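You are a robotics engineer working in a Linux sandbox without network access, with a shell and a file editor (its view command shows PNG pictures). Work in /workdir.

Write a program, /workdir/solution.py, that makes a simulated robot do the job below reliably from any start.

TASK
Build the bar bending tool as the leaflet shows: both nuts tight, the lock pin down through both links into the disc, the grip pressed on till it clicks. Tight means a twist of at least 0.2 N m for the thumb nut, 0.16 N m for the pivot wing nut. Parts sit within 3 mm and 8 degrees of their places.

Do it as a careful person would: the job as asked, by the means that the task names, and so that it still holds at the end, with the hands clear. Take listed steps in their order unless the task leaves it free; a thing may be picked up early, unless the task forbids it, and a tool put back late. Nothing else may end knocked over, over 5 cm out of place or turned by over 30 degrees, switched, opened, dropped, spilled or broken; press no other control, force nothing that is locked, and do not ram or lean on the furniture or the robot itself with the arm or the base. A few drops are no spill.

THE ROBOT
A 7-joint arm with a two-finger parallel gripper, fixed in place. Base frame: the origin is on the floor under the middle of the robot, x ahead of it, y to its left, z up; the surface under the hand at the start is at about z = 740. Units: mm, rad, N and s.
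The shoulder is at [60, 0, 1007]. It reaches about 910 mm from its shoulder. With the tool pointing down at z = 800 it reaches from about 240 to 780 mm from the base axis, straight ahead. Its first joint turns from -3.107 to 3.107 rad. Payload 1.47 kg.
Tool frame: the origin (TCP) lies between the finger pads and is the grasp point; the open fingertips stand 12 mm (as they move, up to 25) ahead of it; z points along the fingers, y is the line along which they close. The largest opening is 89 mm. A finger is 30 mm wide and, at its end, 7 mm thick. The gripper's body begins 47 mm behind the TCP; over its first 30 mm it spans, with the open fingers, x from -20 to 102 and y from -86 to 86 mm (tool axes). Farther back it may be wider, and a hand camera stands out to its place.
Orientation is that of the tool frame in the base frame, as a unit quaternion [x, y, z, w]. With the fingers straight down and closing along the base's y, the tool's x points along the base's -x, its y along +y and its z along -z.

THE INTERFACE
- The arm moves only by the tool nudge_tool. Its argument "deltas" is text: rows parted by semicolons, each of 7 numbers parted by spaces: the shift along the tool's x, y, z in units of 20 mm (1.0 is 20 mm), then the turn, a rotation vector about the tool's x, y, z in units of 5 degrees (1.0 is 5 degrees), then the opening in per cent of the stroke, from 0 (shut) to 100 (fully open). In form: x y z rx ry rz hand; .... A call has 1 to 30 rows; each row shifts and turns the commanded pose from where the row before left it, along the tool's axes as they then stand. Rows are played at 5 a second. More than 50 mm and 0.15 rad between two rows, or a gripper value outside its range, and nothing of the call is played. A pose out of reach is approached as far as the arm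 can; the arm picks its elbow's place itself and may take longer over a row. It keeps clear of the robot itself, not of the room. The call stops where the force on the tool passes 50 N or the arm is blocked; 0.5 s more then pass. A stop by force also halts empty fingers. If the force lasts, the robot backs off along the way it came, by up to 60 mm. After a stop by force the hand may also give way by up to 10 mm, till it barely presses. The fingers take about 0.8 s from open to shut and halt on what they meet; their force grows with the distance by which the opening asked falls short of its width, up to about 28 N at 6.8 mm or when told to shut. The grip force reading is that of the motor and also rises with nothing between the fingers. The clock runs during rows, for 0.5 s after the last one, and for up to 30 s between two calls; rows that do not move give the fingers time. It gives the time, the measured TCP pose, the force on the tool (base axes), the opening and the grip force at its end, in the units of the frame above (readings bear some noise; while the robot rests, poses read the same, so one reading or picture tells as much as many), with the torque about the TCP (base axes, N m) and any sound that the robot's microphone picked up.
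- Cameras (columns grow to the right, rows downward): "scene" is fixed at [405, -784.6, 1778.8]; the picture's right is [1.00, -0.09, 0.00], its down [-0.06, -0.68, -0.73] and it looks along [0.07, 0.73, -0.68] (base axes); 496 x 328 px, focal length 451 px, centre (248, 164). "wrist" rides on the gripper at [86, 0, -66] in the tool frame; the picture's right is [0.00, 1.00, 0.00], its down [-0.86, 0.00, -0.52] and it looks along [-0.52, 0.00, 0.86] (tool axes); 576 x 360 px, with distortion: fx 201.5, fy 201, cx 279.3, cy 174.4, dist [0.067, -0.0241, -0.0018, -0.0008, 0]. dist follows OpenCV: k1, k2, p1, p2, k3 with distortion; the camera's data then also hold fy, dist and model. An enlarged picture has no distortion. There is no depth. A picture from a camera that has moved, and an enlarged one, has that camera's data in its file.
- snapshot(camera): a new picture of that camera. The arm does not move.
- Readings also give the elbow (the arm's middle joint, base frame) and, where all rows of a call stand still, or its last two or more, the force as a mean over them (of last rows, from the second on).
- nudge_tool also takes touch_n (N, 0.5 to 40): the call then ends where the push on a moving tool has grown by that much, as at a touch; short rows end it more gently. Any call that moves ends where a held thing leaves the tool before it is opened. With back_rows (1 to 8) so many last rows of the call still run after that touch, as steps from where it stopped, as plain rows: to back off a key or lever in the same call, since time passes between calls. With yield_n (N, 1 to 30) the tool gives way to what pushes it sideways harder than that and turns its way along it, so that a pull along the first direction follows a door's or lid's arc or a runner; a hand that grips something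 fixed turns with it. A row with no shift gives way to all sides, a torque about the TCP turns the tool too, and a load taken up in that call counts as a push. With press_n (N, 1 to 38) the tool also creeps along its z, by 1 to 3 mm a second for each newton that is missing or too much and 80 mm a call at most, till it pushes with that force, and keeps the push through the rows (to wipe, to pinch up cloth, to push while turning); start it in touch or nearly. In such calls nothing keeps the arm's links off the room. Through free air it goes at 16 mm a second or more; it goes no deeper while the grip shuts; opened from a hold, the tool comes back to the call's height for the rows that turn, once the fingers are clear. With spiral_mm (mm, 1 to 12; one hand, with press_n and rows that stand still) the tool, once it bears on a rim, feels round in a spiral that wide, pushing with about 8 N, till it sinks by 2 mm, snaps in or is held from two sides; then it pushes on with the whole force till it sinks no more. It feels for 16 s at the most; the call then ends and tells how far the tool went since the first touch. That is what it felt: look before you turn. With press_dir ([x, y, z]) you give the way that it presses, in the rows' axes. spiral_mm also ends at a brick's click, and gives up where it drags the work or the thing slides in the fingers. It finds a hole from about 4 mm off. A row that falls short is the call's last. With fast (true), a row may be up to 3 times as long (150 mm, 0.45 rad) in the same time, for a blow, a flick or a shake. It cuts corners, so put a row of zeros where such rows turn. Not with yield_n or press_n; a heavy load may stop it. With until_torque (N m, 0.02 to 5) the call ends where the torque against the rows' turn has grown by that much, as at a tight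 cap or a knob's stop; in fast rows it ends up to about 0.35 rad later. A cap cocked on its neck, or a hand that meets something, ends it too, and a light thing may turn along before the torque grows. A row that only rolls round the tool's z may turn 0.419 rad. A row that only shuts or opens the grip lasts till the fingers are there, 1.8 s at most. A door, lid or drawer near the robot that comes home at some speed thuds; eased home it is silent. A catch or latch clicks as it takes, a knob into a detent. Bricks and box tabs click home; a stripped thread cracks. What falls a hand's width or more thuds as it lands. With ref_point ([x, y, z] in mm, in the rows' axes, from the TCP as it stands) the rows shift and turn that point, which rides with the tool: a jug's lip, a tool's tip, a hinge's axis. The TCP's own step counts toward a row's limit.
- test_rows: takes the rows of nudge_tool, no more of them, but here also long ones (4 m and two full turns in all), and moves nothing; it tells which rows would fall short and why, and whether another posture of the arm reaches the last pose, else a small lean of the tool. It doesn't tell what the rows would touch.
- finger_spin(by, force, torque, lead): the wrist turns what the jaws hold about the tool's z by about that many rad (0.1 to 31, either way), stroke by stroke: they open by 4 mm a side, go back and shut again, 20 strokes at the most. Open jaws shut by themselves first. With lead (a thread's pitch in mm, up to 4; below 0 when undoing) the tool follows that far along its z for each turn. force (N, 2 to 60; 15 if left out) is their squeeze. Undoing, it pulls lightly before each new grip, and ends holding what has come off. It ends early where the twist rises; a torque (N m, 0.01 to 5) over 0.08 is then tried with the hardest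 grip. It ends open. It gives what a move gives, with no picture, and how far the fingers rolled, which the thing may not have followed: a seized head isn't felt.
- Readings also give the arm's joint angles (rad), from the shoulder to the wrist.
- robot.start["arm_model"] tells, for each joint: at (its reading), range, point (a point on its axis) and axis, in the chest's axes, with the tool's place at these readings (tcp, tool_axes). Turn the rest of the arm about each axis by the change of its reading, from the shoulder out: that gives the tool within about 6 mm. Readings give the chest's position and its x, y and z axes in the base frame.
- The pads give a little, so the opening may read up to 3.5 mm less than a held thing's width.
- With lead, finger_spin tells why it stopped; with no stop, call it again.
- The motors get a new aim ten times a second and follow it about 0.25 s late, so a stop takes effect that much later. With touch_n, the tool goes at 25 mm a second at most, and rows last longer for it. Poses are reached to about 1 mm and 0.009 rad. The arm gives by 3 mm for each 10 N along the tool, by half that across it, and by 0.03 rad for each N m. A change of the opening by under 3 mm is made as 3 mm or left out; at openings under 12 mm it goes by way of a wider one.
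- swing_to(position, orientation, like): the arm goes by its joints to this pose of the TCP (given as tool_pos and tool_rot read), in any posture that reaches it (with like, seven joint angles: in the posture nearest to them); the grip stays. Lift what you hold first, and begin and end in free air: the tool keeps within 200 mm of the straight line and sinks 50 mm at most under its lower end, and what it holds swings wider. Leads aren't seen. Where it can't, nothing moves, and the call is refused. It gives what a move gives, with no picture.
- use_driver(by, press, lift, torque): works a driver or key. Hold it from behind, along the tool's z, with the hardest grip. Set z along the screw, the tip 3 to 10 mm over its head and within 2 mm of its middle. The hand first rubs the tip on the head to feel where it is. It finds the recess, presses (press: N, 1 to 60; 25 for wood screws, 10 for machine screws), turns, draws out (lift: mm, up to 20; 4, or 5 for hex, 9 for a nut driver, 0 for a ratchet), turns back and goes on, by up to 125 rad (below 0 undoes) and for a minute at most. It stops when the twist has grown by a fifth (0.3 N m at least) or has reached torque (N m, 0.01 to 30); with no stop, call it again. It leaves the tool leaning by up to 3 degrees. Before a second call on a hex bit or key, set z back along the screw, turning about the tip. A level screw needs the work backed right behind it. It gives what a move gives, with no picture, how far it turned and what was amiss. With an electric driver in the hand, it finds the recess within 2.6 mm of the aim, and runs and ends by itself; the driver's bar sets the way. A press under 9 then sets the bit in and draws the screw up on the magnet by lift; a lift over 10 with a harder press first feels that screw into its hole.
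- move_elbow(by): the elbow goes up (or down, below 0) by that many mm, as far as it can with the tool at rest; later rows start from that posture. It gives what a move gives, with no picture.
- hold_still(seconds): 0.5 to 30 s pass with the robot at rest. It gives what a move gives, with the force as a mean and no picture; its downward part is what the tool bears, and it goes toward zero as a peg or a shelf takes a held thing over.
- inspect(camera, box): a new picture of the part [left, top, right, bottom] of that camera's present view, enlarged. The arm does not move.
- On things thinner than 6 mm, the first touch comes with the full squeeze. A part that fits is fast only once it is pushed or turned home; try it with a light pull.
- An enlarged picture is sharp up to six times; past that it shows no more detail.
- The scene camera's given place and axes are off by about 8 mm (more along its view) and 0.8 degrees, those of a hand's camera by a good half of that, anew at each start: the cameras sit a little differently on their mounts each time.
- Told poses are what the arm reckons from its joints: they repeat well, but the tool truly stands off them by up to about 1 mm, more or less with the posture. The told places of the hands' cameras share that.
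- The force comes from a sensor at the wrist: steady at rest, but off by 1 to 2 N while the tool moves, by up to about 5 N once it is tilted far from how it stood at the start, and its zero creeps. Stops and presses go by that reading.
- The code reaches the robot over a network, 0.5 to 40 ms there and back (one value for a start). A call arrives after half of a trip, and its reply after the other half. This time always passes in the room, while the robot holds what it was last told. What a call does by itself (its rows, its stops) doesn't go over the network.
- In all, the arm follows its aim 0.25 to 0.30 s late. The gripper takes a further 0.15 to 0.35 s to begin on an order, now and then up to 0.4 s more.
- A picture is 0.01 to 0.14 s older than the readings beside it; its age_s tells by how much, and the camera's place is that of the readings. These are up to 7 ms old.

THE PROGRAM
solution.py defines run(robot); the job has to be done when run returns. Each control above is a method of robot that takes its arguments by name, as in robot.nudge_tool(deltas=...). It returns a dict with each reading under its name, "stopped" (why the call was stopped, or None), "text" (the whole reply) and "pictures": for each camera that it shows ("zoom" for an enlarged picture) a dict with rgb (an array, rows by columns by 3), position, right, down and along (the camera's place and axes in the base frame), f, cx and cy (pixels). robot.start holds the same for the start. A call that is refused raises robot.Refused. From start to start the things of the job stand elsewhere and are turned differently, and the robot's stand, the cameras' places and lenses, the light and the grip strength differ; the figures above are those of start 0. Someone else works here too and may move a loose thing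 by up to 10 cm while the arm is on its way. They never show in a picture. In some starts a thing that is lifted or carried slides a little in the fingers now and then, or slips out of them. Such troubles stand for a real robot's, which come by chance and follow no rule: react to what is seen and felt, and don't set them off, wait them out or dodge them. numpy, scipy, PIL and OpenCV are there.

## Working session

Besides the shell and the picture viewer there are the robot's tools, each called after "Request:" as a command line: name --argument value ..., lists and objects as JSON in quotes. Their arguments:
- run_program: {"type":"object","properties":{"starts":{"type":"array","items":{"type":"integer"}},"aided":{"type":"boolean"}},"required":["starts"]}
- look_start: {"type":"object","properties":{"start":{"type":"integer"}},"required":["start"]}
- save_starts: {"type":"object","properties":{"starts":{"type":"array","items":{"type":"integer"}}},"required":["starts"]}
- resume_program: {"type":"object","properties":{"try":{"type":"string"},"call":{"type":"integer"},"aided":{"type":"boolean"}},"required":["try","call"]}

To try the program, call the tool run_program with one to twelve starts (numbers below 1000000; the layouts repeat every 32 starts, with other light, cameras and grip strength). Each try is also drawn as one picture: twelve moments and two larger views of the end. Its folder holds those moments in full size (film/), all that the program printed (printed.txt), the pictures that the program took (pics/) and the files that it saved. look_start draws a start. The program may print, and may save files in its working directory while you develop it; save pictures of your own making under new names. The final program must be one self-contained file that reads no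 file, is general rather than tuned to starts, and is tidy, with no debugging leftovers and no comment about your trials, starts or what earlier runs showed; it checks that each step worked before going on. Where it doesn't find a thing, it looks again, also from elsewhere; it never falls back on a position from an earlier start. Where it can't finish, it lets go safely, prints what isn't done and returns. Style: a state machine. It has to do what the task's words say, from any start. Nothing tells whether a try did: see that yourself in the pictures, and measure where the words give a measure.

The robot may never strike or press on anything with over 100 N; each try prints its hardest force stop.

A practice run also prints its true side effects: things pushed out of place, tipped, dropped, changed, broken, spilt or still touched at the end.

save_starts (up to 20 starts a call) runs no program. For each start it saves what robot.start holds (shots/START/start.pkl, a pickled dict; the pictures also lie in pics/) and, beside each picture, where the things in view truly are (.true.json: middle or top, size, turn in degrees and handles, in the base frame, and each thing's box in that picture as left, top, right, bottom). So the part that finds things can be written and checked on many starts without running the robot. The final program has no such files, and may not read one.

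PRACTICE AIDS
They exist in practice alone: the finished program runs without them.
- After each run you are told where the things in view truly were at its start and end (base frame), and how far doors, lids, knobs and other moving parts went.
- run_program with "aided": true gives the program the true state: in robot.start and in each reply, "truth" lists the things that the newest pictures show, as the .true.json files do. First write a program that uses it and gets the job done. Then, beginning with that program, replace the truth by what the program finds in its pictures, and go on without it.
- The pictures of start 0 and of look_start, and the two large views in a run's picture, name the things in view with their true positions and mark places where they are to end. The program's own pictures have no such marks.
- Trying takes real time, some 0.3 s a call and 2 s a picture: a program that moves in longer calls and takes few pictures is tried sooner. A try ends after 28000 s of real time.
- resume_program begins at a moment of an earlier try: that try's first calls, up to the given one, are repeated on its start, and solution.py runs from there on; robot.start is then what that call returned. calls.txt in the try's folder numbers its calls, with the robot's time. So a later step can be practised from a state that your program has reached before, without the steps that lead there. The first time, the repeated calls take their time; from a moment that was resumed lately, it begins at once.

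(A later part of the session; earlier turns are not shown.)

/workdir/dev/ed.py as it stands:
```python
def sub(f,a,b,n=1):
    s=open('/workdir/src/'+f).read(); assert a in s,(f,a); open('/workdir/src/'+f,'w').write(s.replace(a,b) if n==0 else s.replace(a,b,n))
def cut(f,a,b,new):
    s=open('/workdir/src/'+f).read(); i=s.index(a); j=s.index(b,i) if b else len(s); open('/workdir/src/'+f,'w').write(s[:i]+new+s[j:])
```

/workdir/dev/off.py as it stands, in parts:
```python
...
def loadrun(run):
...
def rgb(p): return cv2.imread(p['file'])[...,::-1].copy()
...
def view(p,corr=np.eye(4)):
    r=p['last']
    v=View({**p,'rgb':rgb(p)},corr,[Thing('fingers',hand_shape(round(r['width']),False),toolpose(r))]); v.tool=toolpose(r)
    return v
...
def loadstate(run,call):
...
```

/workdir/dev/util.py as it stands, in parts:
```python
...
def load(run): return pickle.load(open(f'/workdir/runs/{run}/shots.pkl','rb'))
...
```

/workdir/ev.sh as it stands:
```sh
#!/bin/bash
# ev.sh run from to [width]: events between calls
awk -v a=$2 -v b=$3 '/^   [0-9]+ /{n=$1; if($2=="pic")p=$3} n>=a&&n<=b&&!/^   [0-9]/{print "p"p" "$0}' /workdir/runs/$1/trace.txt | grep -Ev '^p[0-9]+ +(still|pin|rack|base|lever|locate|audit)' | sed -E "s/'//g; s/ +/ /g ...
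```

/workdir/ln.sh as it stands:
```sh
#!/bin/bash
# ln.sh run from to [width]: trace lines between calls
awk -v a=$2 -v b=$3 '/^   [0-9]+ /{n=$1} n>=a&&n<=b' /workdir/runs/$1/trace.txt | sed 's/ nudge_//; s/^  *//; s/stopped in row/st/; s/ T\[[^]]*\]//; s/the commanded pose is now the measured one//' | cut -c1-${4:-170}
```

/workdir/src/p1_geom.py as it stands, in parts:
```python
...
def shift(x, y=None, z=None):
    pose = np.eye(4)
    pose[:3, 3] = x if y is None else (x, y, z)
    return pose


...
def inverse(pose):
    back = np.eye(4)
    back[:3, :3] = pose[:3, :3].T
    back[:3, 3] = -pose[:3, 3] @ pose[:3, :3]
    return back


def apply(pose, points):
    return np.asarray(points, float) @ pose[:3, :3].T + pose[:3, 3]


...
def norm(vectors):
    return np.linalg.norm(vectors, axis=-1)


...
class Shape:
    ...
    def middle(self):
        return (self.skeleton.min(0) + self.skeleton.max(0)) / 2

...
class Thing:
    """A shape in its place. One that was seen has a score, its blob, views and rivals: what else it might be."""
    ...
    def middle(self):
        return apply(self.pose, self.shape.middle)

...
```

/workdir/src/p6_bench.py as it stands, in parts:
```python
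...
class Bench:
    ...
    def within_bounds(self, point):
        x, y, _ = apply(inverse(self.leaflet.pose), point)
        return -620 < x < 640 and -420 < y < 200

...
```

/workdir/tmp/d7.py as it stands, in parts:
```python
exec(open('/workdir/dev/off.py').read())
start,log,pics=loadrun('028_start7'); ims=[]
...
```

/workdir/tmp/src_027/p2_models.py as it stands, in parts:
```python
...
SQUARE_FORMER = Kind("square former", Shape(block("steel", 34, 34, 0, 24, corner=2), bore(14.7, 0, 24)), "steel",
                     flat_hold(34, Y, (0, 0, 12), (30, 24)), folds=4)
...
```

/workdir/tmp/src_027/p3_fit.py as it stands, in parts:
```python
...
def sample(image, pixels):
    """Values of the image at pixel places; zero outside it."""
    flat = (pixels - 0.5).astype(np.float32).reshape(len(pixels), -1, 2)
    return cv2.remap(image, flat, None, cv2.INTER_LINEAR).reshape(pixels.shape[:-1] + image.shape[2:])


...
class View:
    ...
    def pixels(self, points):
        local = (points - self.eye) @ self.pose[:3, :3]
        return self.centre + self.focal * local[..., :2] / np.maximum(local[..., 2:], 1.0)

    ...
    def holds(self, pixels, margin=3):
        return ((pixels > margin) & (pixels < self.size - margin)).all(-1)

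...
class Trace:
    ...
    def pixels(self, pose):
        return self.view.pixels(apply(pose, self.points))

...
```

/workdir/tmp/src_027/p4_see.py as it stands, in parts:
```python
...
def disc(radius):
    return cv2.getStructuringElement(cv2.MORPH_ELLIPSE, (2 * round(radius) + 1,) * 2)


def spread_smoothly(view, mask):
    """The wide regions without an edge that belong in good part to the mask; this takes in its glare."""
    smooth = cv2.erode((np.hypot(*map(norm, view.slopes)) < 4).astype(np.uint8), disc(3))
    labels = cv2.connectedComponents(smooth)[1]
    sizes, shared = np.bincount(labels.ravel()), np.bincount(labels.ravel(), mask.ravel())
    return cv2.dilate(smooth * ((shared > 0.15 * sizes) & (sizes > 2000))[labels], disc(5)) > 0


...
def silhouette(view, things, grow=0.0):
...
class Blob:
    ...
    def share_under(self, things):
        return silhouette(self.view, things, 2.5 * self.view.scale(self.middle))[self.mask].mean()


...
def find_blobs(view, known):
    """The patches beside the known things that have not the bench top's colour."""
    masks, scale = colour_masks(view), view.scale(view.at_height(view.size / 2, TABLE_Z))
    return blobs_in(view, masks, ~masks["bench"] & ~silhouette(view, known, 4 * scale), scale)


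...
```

View /workdir/tmp/a.png

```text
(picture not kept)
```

```bash
cd /workdir && grep -n "former" runs/028_start18/trace.txt | grep "seen\|made" | head -60 | sed -E "s/'//g; s/ +/ /g" | awk '/seen/||$5>0.35' | cut -c1-130 | head -14; echo; ./ev.sh 028_start18 150 185 90 | cut -c1-700 | tail -3; echo; ./ln.sh 028_start19 430 470 130 | grep -v "still\|^seen\|audit \|^rack\|^pin\| pic " | grep -v "^[0-9]* t.* n[0-9]*  p" | head -40
```

```text
36: seen [661. 256. 752.] [large former/1/0 0.78, large former/0/-83 0.15, large former/0/97 0.15, large former/0/121 0.14]
42: seen [757. 284. 760.] [shouldered pin/1/0 0.83, plain stop pin/1/0 0.49, stop roller/1/0 0.32, square former/1/0 0.26]
59: seen [490. 310. 752.] [small former/1/0 0.76, square former/1/0 0.41, square former/1/0 0.40, square former/1/0 0.39]
100: seen [ 368. -238. 753.] [grip/0/-41 0.75, grip/0/139 0.66, large former/0/-130 0.20, large former/0/50 0.20]
142:made out square former 0.38 [420.68 -7.8 768.76] [-0.99 0.13 0.08]
146:made out square former 0.42 [370.22 -96.67 778.25] [-1. -0.02 0.01]
149:seen [370. -97. 778.] [square former/0/43 0.33]
155:made out square former 0.36 [431.3 5.24 779.58] [-1. 0.05 0.03]
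173:made out square former 0.36 [ 469.28 -617.7 757.42] [-1. -0.02 0.03]
175:made out square former 0.48 [ 379.86 -637.41 756.61] [-0.99 -0.04 0.1 ]
181:seen [ 380. -637. 757.] [square former/0/148 0.30]
207:made out square former 0.37 [429.01 -6.08 766.04] [-1. 0.05 0. ]
236: seen [414. 424. 760.] [shouldered pin/1/0 0.38, square former/0/15 0.28, square former/0/8 0.23, square former/0/102 0.22]
300:made out square former 0.41 [429.21 0.5 778.46] [-0.98 -0.1 0.17]

SEARCH@150;p98 made out square former 0.34 [339.2 26.27 757.37] [-0.99 -0.01 0.17];p99 made out square former 0.31 [476.36 -6.74 780.53] [-0.99 0.03 0.11];p100 made out square former 0.41 [429.21 0.5 778.46] [-0.98 -0.1 0.17];p101 made out square former 0.38 [ 365.81 -108.5 779.35] [-1 0.04 -0 ];p102 made out square former 0.46 [372.29 -95.19 781.13] [-0.99 -0.01 -0.1 ];p103 seen [372 -95 781] [square former/-0/42 0.29];p103 made out square former 0.31 [366.59 -99.04 776.01] [-0.98 -0.06 -0.21];p103 second 0.31;p105 made out square former 0.38 [431.41 5.34 778.86] [-1 0.07 0.03];p106 made out square former 0.25 [481.06 -30.06 776.96] [-1 0.06 0.07];p107 made out square former 0.41 [359.55 4.

in hand 0.67 [ 0.03 -0.17 -0.21] [-0.02 -0.01  0.03]
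base 0.62 [-0.11 -0.26] 0.05
lever 0.00 0.00 0.36 [15, 15]
lever -3.00 0.00 -2.45 [37, 37]
lever 3.00 0.00 3.36 [10, 10]
== INSERT 14 lever handle @434
435 t726.1 n20 {touch_n: 8} p[549.2,208.7,824.3] F[-0.6,-0.1,-0.9] w24.2/28.6 j7 1.011 st 14 TOUCH
insert True [-0.62 -0.02 23.55]
436 t727.6 n11 {touch_n: 8} p[549.3,208.7,823.2] F[-0.3,0.4,-2.9] w24.2/28.1 j7 1.012 st 5 TOUCH
insert True [-0.52 -0.02 22.45]
437 t729.1 n10 {touch_n: 8} p[550.2,208.7,823.4] F[-0.7,0.1,-1.6] w24.2/28.1 j7 1.011 st 4 TOUCH
insert True [ 0.38 -0.02 22.65]
438 t734.7 n4 {press_n: 12,spiral_mm: 3} p[550.9,212.5,800.5] F[-0.6,0.2,-0.8] w24.2/28.3 j7 1.026 the tool went since the first t
spiral [ 1.08  3.78 -0.25]
== CHECK 14 lever handle @440
check 0.66 [ 1.61  3.18 -0.78] -0.20
check 0.70 [ 2.02  2.58 -1.15] -0.48
check 0.59 [ 1.84  2.99 -0.19] -0.07
check 0.69 [ 1.99  2.97 -1.16] -0.27
!! CHECK the lever handle is not seen in its place
== RECOVER 14 lever handle @447
== REVIEW 14 lever handle @448
base 0.68 [0.3  0.17] -0.09
lever 0.00 0.54 1.43 [558]
check 0.77 [0.11 1.29 0.01] -1.19
== CHECK 14 lever handle @452
check 0.76 [ 0.08  1.18 -0.14] -1.19
base 0.70 [-0.23  0.09] 0.11
lever 0.00 0.50 1.20 [789]
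lever -3.00 0.19 -1.01 [787]
lever 3.00 0.45 2.74 [788]
lever -6.00 0.14 -4.82 [783]
lever 6.00 0.17 7.10 [790]
lever -9.00 0.10 -7.08 [772]
lever 9.00 0.14 10.57 [790]
lever -12.00 0.10 -9.59 [750]
lever 12.00 0.12 12.94 [786]
lever -15.00 0.08 -13.56 [726]
lever 15.00 0.09 16.74 [775]
lever -18.00 0.09 -16.07 [714]
```

```bash
cd /workdir && ./ln.sh 028_start19 636 686 130 | grep -v "still\|^seen\|audit \|^rack\|^pin\| pic " | grep -v "^[0-9]* t.* n[0-9]*  p" | grep -v "touch_n" | cut -c1-150| head -44; echo; ./ln.sh 028_start12 446 470 150 | grep -v "still\|^seen\|audit \|^rack\|^pin\| pic " | grep -v "^[0-9]* t.* n[0-9]*  p" | head -24
```

```text
hover 0.74 [-0.29 -0.2   0.  ]
in hand first 0.49
in hand 0.49 [-0.69  0.63  1.04] [ 0.04 -1.41 -0.09]
== ALIGN 19 grip @640
in hand first 0.55
in hand 0.55 [-0.83 -0.33  0.06] [ 0.04 -1.26 -0.05]
base 0.52 [-0.82 -0.36] -0.00
lever 0.00 0.40 0.55 [127, 624]
lever -3.00 0.22 -3.12 [101, 510]
lever 3.00 0.29 2.17 [128, 654]
== INSERT 19 grip @645
insert True [ 0.46 -0.3  32.59]
insert True [ 0.46 -0.2  32.69]
648 t1130.4 n4 {press_n: 12,spiral_mm: 3} p[617.3,134.2,880.8] F[1.6,-1.9,8.9] w23.8/27.7 j7 0.827 the tool went since the first t
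spiral [ 0.46 -0.5  32.49]
insert True [-0.54  0.   32.49]
650 t1148.9 n4 {press_n: 12,spiral_mm: 4} p[614.3,130.9,881.1] F[2.1,-4.2,9.7] w23.8/27.9 j7 0.829 the tool went since the first t
spiral [-2.54 -3.8  32.79]
insert True [ 0.26 -0.9  32.19]
652 t1167.4 n4 {press_n: 12,spiral_mm: 5} p[623.0,131.3,880.4] F[-1.1,3.6,8.8] w23.8/27.7 j7 0.843 the tool went since the first t
spiral [ 6.16 -3.4  32.09]
insert True [ 3.46 -2.7  32.89]
654 t1185.9 n4 {press_n: 12,spiral_mm: 6} p[624.6,124.9,874.9] F[-1.4,1.0,1.1] w23.8/28.4 j7 0.848 the tool went since the first t
spiral [ 7.76 -9.8  26.59]
!! INSERT the grip does not go home
== RECOVER 19 grip @654
== ALIGN 19 grip @655
in hand first 0.56
in hand 0.56 [-0.13  0.06  0.28] [ 0.08 -0.73 -0.13]
base 0.53 [-0.1   0.32] -0.09
lever 0.00 0.37 0.88 [155, 646]
lever -3.00 0.21 -2.94 [131, 537]
lever 3.00 0.26 3.31 [159, 656]
== INSERT 19 grip @660
insert True [ 0.27 -0.04 32.42]
insert True [ 0.27 -0.14 32.42]
663 t1213.3 n4 {press_n: 12,spiral_mm: 3} p[617.8,135.0,880.7] F[-2.1,0.9,9.3] w23.8/28.1 j7 0.852 the tool went since the first t
spiral [ 1.17  0.26 32.12]
insert True [-0.43 -0.64 32.42]
665 t1231.8 n4 {press_n: 12,spiral_mm: 4} p[615.7,133.2,881.6] F[-0.7,-4.5,10.3] w24.2/27.9 j7 0.852 the tool went since the first
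spiral [-0.93 -1.54 33.02]
insert True [ 0.07 -0.24 32.42]
667 t1250.4 n4 {press_n: 12,spiral_mm: 5} p[620.0,138.7,880.2] F[-3.0,2.2,9.5] w23.8/27.6 j7 0.864 the tool went since the first t
spiral [ 3.37  3.96 31.62]

base 0.71 [ 0.13 -0.15] -0.12
lever 0.00 0.86 0.30 [28, 154]
== INSERT 13 pressure roller @447
448 t786.7 n20 {touch_n: 8} p[621.0,-102.4,806.5] F[0.3,-0.5,0.9] w30.4/27.6 j7 1.681 st 19 TOUCH
insert True [-0.03  0.    6.63]
449 t788.2 n4 {touch_n: 8} p[621.4,-102.8,806.5] F[0.8,-0.3,0.8] w30.4/28.1 j7 1.679 st 4 TOUCH
insert True [ 0.37 -0.4   6.63]
450 t805.4 n4 {press_n: 12,spiral_mm: 3} p[623.4,-101.2,806.1] F[-1.0,-1.9,8.7] w30.4/27.5 j7 1.656 the tool went since the first touch: [1.5,1.6,-0.3
spiral [2.37 1.2  6.23]
451 t806.7 n4 {touch_n: 8} p[623.3,-102.0,806.5] F[-1.2,-1.5,13.9] w30.4/28.2 j7 1.667 
insert False [2.27 0.4  6.63]
452 t817.4 n4 {press_n: 12,spiral_mm: 4} p[623.0,-103.7,800.6] F[-0.5,-0.5,1.4] w30.4/27.4 j7 1.681 the tool went since the first touch: [-0.3,-1.7,-6
spiral [ 1.97 -1.3   0.73]
== CHECK 13 pressure roller @454
check 0.79 [ 3.29 -1.16  0.09] -0.00
check 0.68 [ 2.49 -1.   -1.68] -0.01
check 0.72 [ 1.77 -1.59  1.07] 0.00
check 0.74 [ 2.88 -1.16  0.09] -0.00
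!! CHECK the pressure roller is not seen in its place
== RECOVER 13 pressure roller @461
== REVIEW 13 pressure roller @462
base 0.69 [-0.54  0.16] 0.11
lever 0.00 0.23 1.22 [446]
lever -3.00 0.14 -2.82 [448]
```

```bash
cd /workdir && grep -n "square former/1/0 0.[6-9]\|^== TAKE 0" runs/028_start18/trace.txt | head -3 | cut -c1-140; awk '/ pic /{p=$3} /square former\/1\/0 0.[6-9]/{print p; exit}' runs/028_start18/trace.txt; cat src/p4_see.py | sed -n '1,/^def find_strays/p'
```

```text
499:  seen [411. 426. 752.] ['square former/1/0 0.87', 'square former/1/0 0.37', 'small former/1/0 0.33', 'square former/0/16 0.31']
503:seen [411. 427. 752.] ['square former/1/0 0.80', 'small former/1/0 0.34', 'square former/1/0 0.32', 'square former/0/14 0.23']
506:== TAKE 0 square former @251
160
# ---------------------------------------------------------------- colours and blobs

def colour_masks(view):
    """Sorts the pixels by their colour, judged against that of the bench top."""
    logs = np.log(cv2.GaussianBlur(view.rgb.astype(np.float32), (0, 0), 1.2) + 6)
    tones = np.stack([logs[..., 0] - logs[..., 1], logs[..., 1] - logs[..., 2], logs.max(-1)], -1)
    woody = ((tones > (0.05, 0.0, 4.2)) & (tones < (0.45, 0.5, 5.55))).all(-1)
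    bench = np.median(tones[woody], 0) if woody.mean() > 0.05 else np.array([0.2, 0.17, 5.2])
    red, yellow, light = np.moveaxis(tones - bench, -1, 0)
    tests = {"red": (red > 0.25) & (yellow < 0.7 * red),
             "brass": (yellow > 0.3) & (red > -0.3),
             "green": (red < -0.42) & (yellow > -0.17),
             "blue": (red < -0.42) & (yellow < -0.17),
             "black": light < -0.85,
             "steel": (red + yellow < -0.13) | (red < -0.12)}
    masks, free = {}, np.ones(red.shape, bool)
    for name, test in tests.items():
        masks[name], free = test & free, free & ~test
    masks["bench"] = free | masks["steel"] & spread_smoothly(view, free)
    masks["white"] = (red < -0.07) & (light > -0.15) & ~masks["blue"]
    masks["grey"] = (free | masks["steel"]) & (red > -0.32)
    return masks


def disc(radius):
    return cv2.getStructuringElement(cv2.MORPH_ELLIPSE, (2 * round(radius) + 1,) * 2)


def spread_smoothly(view, mask):
    """The wide regions without an edge that belong in good part to the mask; this takes in its glare."""
    smooth = cv2.erode((np.hypot(*map(norm, view.slopes)) < 4).astype(np.uint8), disc(3))
    labels = cv2.connectedComponents(smooth)[1]
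    sizes, shared = np.bincount(labels.ravel()), np.bincount(labels.ravel(), mask.ravel())
    return cv2.dilate(smooth * ((shared > 0.15 * sizes) & (sizes > 2000))[labels], disc(5)) > 0


def find_pattern(view, centre, reach, z, pattern, plausible=lambda pose: True):
    """Level poses near the centre at which pattern(x, y), weights for some colours, agrees with the view; the best first."""
    cell, masks = 4.0, colour_masks(view)
    span, own = np.arange(-reach - 250, reach + 251, cell), np.arange(-248, 249, cell)
    ground = np.stack([*np.meshgrid(span + centre[0], span + centre[1]), np.full((len(span),) * 2, z)], -1)
    plans = {name: sample(mask.astype(np.float32), view.pixels(ground)) for name, mask in masks.items()}
    (x, y), finds = np.meshgrid(own, own), []
    for angle in np.arange(0, 360, 4) * DEG:
        weights = pattern(x * np.cos(angle) + y * np.sin(angle), y * np.cos(angle) - x * np.sin(angle))
        score = sum(cv2.matchTemplate(plans[name], weight.astype(np.float32), cv2.TM_CCORR) / weight[weight > 0].sum()
                    for name, weight in weights.items()) / len(weights)
        row, column = np.add(np.unravel_index(score.argmax(), score.shape), len(own) // 2)
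        finds.append((score.max(), shift(*ground[row, column, :2], TABLE_Z) @ turn(angle * Z)))
    scores = np.array([score * plausible(pose) for score, pose in finds])
    peaks = scores >= np.max([np.roll(scores, steps) for steps in range(-4, 5)], 0)
    return [finds[k][1] for k in np.argsort(-scores) if peaks[k] and scores[k] > max(0.2, 0.6 * scores.max())][:4]


def base_pattern(x, y):
    disc, plate, around = np.hypot(x, y) < 75, (abs(x - 52) < 137) & (abs(y) < 78), (abs(x - 52) < 165) & (abs(y) < 105)
    return {"blue": 1.5 * disc - 0.5 * around, "brass": 1.5 * (plate & ~disc) - 0.5 * around}


def leaflet_pattern(x, y):
    sheet, around = (abs(x) < 212) & (abs(y - 20) < 20), (abs(x) < 245) & (abs(y + 10) < 30)
    return {"white": 1.0 * sheet - (around & ~sheet), "bench": 1.0 * (around & ~sheet) - sheet}


def rack_pattern(x, y):
    return {"black": 2.0 * ((abs(x) < 124) & (abs(y) < 20)) - ((abs(x) < 144) & (abs(y) < 40))}


def silhouette(view, things, grow=0.0):
    mask = np.zeros(view.rgb.shape[:2], np.uint8)
    for thing in things:
        for prism in thing.shape.solids:
            points = apply(thing.pose, prism.hull)
            points = points[(points - view.eye) @ view.pose[:3, 2] > 10]
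            if len(points):
                cv2.fillConvexPoly(mask, cv2.convexHull(view.pixels(points).astype(np.int32)), 1)
    return cv2.dilate(mask, disc(grow)).astype(bool)


class Blob:
    """A patch of a picture that no known thing explains."""

    def __init__(self, view, mask, masks, hidden):
        self.view, self.mask = view, mask
        self.pixels = np.argwhere(mask)[:, ::-1] + 0.5
        ground = view.at_height(self.pixels, TABLE_Z + 15)
        axes = np.linalg.eigh(np.cov(ground.T))[1]
        low, high = (ground @ axes).min(0), (ground @ axes).max(0)
        self.middle, self.size, self.heading = axes @ (low + high) / 2, np.sort((high - low)[1:]), heading(axes[:, 2])
        self.ground = ground
        self.mark = Thing("unknown thing", Shape(block("black", *self.size[::-1], 0, 30)),
                          shift(*self.middle[:2], TABLE_Z) @ turn(self.heading * Z))
        self.colours = {name for name in ("red", "brass", "green") if masks[name][mask].mean() > 0.17} or {"steel", "black"}
        self.whole = view.holds(self.pixels).all() and not (mask & hidden).any()

    def share_under(self, things):
        return silhouette(self.view, things, 2.5 * self.view.scale(self.middle))[self.mask].mean()


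def blobs_in(view, masks, odd, scale):
    """The patches of a mask that lie on the bench top and could be parts, the largest first."""
    top = cv2.morphologyEx(masks["bench"].astype(np.uint8), cv2.MORPH_OPEN, disc(8 * scale))
    if not top.any():
        return []
    cv2.fillConvexPoly(top, cv2.convexHull(cv2.findNonZero(top)), 1)
    odd = cv2.erode(top, disc(3 * scale)) & odd & ~silhouette(view, view.blinds, 8)
    odd = cv2.morphologyEx(cv2.morphologyEx(odd, cv2.MORPH_OPEN, disc(1.2 * scale)), cv2.MORPH_CLOSE, disc(2 * scale))
    count, labels = cv2.connectedComponents(cv2.dilate(odd, disc(2.5 * scale)))
    patches = sorted(((labels == k) & (odd > 0) for k in range(1, count)), key=np.sum, reverse=True)
    hidden = silhouette(view, view.blinds, 11)
    blobs = [Blob(view, patch, masks, hidden) for patch in patches if patch.sum() > 50 * scale ** 2]
    return [blob for blob in blobs if 7 < blob.size[0] < 130 and blob.size[1] < 230]


def find_blobs(view, known):
    """The patches beside the known things that have not the bench top's colour."""
    masks, scale = colour_masks(view), view.scale(view.at_height(view.size / 2, TABLE_Z))
    return blobs_in(view, masks, ~masks["bench"] & ~silhouette(view, known, 4 * scale), scale)


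def guesses(blob, kind):
    """Poses in which a part of this kind, resting on the bench top, might show as the blob; each with its chance."""
    for rank, rest in enumerate(kind.rests):
        length, width, height = np.ptp(apply(rest, kind.shape.skeleton), axis=0)
        plan, standing = np.sort([length, width]), abs(rest[2, 2]) > 0.99
        shares = np.array([[0.55], [0.95]]) if plan[1] < 100 else np.array([[0.2], [0.55]])
        low, high = blob.view.at_height(blob.view.pixels(blob.middle), TABLE_Z + shares * height)
        smear = 2.5 * norm((high - low)[:2])
        if (blob.size > 1.15 * plan + smear + 6).any() or (blob.size < 0.75 * plan - 14).any():
            continue
        chance = 0.85 if rank or kind is STOP_PIN else 1.0
        if standing and not kind.folds:
            angles = [0.0]
        elif plan[1] < 45:
            angles = np.arange(0, 360 / (kind.folds if standing else 1 + kind.flips), 22.5) * DEG
        else:
            angles = blob.heading + (width > length) * np.pi / 2 + np.add.outer((0, np.pi), np.arange(-18, 19, 9) / plan[1])
        for angle, centre in product(np.ravel(angles), (low, high) if smear > 8 else ((low + high) / 2,)):
            yield chance, Thing(kind.name, kind.shape, shift(*centre[:2], TABLE_Z) @ turn(angle * Z) @ rest)


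def edge_lines(view, thing, others, width):
    """A mask of the thing's visible edges, drawn that many mm wide."""
    trace, lines = Trace(view, thing, others), np.zeros(view.rgb.shape[:2], np.uint8)
    half = 0.65 * thing.shape.spacing * trace.scale * trace.normals[:, None, ::-1] * ((1, -1), (-1, 1))
    cv2.polylines(lines, (trace.pixels(thing.pose)[:, None] + half).astype(np.int32), False, 1, round(3 + width * trace.scale))
    return lines.astype(bool)


def edges_explained(view, part, others):
    """The share of the picture's sharp edges on the part that are edges of the part."""
    weights = view.ridges * silhouette(view, [part], 3 * view.scale(part.middle))
    return weights[edge_lines(view, part, others, 0.6)].sum() / (weights.sum() + 1)


def likeliest(rivals, views, others):
    """Of parts with their chances, the one that the views bear out best."""
    fitted = []
    for chance, part in rivals:
        part, support = refine(views, part, on_the_level(2, part), others, (2, 1.2, 0.6, 0.35))
        part.score = chance * np.sqrt(support * np.mean([edges_explained(view, part, others) for view in views]))
        fitted.append((chance, part))
    best = max((part for _, part in fitted), key=lambda part: part.score)
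    dbg('  ' * (len(views) == 1) + 'seen', best.middle.round(), [f'{p.name}/{p.pose[2, 2]:.0f}/{heading(p.pose[:3, 2]) / DEG:.0f} {p.score:.2f}' for _, p in sorted(fitted, key=lambda p: -p[1].score)[:4]])
    return replace(best, views=tuple(views), rivals=tuple(fitted))


def identify(blob, close_view, kinds, others):
    """The part that explains the blob best, given each kind's chance; None if no kind comes into question."""
    rough, distinct = [], []
    for kind in kinds:
        for chance, part in guesses(blob, kind) if kind.colour in blob.colours else ():
            part, support = refine([blob.view], part, on_the_level(6, part), others, (4, 2, 1))
            rough.append((kinds[kind] * chance * blob.share_under([part]) ** 2, support, part))
    for chance, _, part in sorted(rough, key=lambda trial: -trial[0] * trial[1]):
        if not any(part.name == other.name and norm(part.skeleton - other.skeleton).max() < 3 for _, other in distinct):
            distinct.append((chance, part))
    return replace(likeliest(distinct[:6], [close_view], others), blob=blob) if distinct else None


# ---------------------------------------------------------------- parts that have fallen on other things

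class Relief:
    """The heights of the things round a point, one to the millimetre."""
    TIPS = np.array([UPRIGHT] + [turn(angle * DEG * level(way * 45 * DEG)) for angle in (1.5, 4.5) for way in range(8)])

    def __init__(self, things, point):
        self.corner, self.map = point[:2] - 250, np.full((500, 500), TABLE_Z, np.float32)
        hulls = [apply(thing.pose, prism.hull) for thing in things if thing.shape is not LEAFLET for prism in thing.shape.solids]
        for hull in sorted(hulls, key=lambda hull: hull[:, 2].max()):
            cv2.fillConvexPoly(self.map, cv2.convexHull((hull[:, :2] - self.corner).astype(np.int32)), hull[:, 2].max())

    def heights(self, points):
        cells = np.clip(points[..., :2] - self.corner, 0, 499).astype(int)
        return self.map[cells[..., 1], cells[..., 0]]

    def settled(self, part):
        """The part let down on what is under it, and tipped for as long as its middle sinks."""
        points, pose = part.shape.skeleton, shift(-part.middle) @ part.pose
        for _ in range(15):
            trials = self.TIPS @ pose
            placed = points @ trials[:, :3, :3].transpose(0, 2, 1) + trials[:, None, :3, 3]
            heights = (self.heights(placed + part.middle) - placed[..., 2]).max(1)
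            best = heights.argmin() if heights.min() < heights[0] - 0.15 else 0
            pose = trials[best]
            if not best:
                break
        return part.at(shift(*part.middle[:2], heights[best]) @ pose)


def find_strays(view, known, kind):
```

```bash
cd /workdir && python3 - <<'E'
exec(open('/workdir/dev/off.py').read())
start,log,pics=loadrun('028_start18'); job=loadstate('028_start18',72); b=job.bench; ims=[]; P=np.array([411,426,752.])
print(apply(inverse(b.leaflet.pose),P),[(t.middle.round(),t.shape.prisms[0].half.round()) for t in b.strange if norm(t.middle-P)<80])
for n in range(8,161):
    v=view(pics[n],job.arm.correction)
    if v.holds(v.pixels(P[None]),5).all() and (P-v.eye)@v.pose[:3,2]>0 and len(ims)<6:
        im=v.rgb.copy()
        for bl in find_blobs(v,[b.base,b.rack,b.leaflet]):
            cv2.drawContours(im,cv2.findContours(bl.mask.astype(np.uint8),0,1)[0],-1,(0,255,0) if bl.whole else (255,0,255),1)
            if norm(bl.middle-P)<40: print(n,bl.size,bl.colours,bl.whole)
        cv2.putText(im,str(n),(4,20),0,.7,(255,255,0),2); ims.append(cv2.resize(im,(400,250),interpolation=cv2.INTER_AREA))
while len(ims)<6: ims.append(0*ims[0])
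cv2.imwrite('/workdir/tmp/a.png',np.vstack([np.hstack(ims[:3]),np.hstack(ims[3:])])[...,::-1])
E
```

```text
[-451.18 -233.22   12.  ] []
18 [10.71 14.75] {'black', 'steel'} True
23 [47.   47.35] {'black', 'steel'} True
```

View /workdir/tmp/a.png

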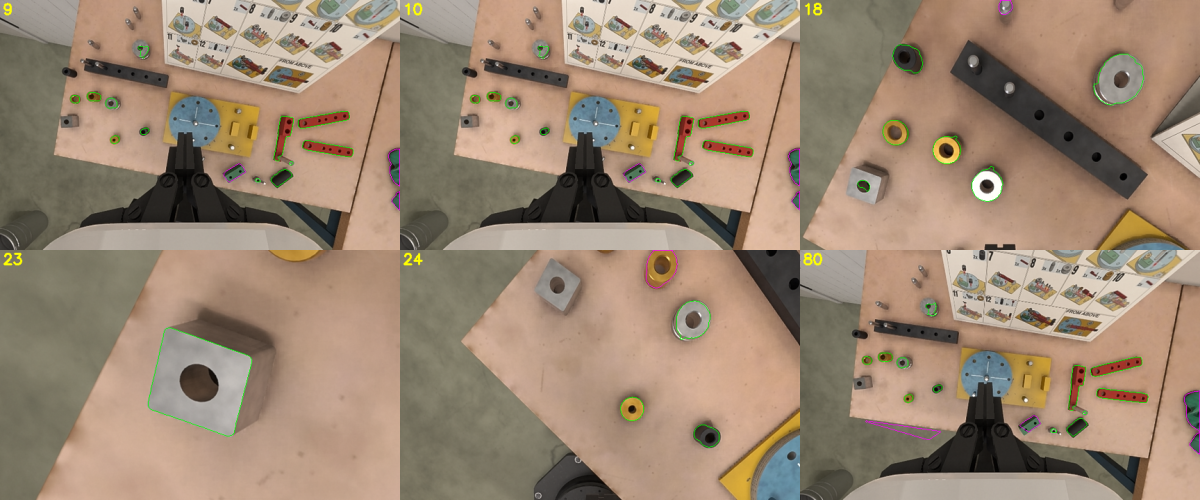

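```bash
cd /workdir && cat > tmp/e.py <<'E'
exec(open('/workdir/dev/ed.py').read())
sub('p4_see.py','spread_smoothly(view, free)','spread_smoothly(view, red + yellow, free)')
sub('p4_see.py','''def spread_smoothly(view, mask):
    """The wide regions without an edge that belong in good part to the mask; this takes in its glare."""
    smooth = cv2.erode((np.hypot(*map(norm, view.slopes)) < 4).astype(np.uint8), disc(3))
''','''def spread_smoothly(view, tint, mask):
    """The wide regions without an edge of light or tint that belong in good part to the mask; this takes in its glare."""
    even = (np.hypot(*map(norm, view.slopes)) < 4) & (np.hypot(*np.gradient(cv2.GaussianBlur(tint, (0, 0), 2))) < TH)
    smooth = cv2.erode(even.astype(np.uint8), disc(3))
''')
E
python3 tmp/e.py; cat > dev/t_blob.py <<'E'
exec(open('/workdir/dev/off.py').read())
import os,collections
res=collections.defaultdict(lambda:[0,0,0]); miss=collections.defaultdict(list)
for run in sorted(os.listdir('/workdir/runs')):
    if run<'025': continue
    start,log,pics=loadrun(run); st=pickle.load(open(f'/workdir/runs/{run}/states.pkl','rb')); c=min(k for k in st if st[k][3]=='CHOOSE')
    job=loadstate(run,c); b=job.bench; parts=[p for p in b.loose if p.score>0.55]
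    if run.endswith('t18'): parts.append(Thing('square former',SQUARE_FORMER.shape,shift(411,426,740)))
    for n in range(11,len(pics)):
        p=pics[n]
        if p['call']>c: break
        if log[p['call']-2][0]=='inspect': continue
        v=view(p,job.arm.correction); cov=silhouette(v,[*v.blinds,b.leaflet,b.base,b.rack],8).astype(np.uint8)
        vis=[q for q in parts if (v.holds(v.pixels(q.skeleton),5)&(sample(cov,v.pixels(q.skeleton))==0)).all()]
        for TH in (9,0.03,0.02,0.014):
            blobs=[bl for bl in find_blobs(v,[t for t in b.things if t not in b.loose or t.name=='plain stop pin']) if b.within_bounds(bl.middle)]
            m=sum((bl.mask for bl in blobs),np.zeros(v.rgb.shape[:2]))>0
            bad=[q for q in vis if m[silhouette(v,[q])].mean()<0.35]; miss[TH]+=[(run[2:3]+run[9:],n,q.name[:8]) for q in bad]
            r=res[TH]; r[0]+=len(vis); r[1]+=len(bad); r[2]+=sum(bl.share_under(parts)<0.4 for bl in blobs)
print(dict(res)); print(miss[0.02])
E
OMP_NUM_THREADS=1 python3 dev/t_blob.py
```

```text
{9: [1217, 118, np.int64(274)], 0.03: [1217, 33, np.int64(160)], 0.02: [1217, 27, np.int64(146)], 0.014: [1217, 27, np.int64(146)]}
[('56', 28, 'shoulder'), ('611', 22, 'shoulder'), ('64', 29, 'wing nut'), ('66', 45, 'shoulder'), ('66', 81, 'shoulder'), ('66', 81, 'shoulder'), ('66', 81, 'shoulder'), ('66', 81, 'wing nut'), ('66', 88, 'shoulder'), ('73', 35, 'shoulder'), ('73', 42, 'shoulder'), ('74', 27, 'wing nut'), ('76', 28, 'shoulder'), ('812', 36, 'lever ha'), ('812', 37, 'wing nut'), ('813', 30, 'shoulder'), ('818', 80, 'shoulder'), ('818', 80, 'shoulder'), ('818', 80, 'shoulder'), ('818', 116, 'shoulder'), ('818', 116, 'shoulder'), ('818', 116, 'shoulder'), ('818', 140, 'shoulder'), ('818', 154, 'shoulder'), ('818', 154, 'shoulder'), ('818',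 154, 'shoulder'), ('89', 58, 'wing nut')]
```

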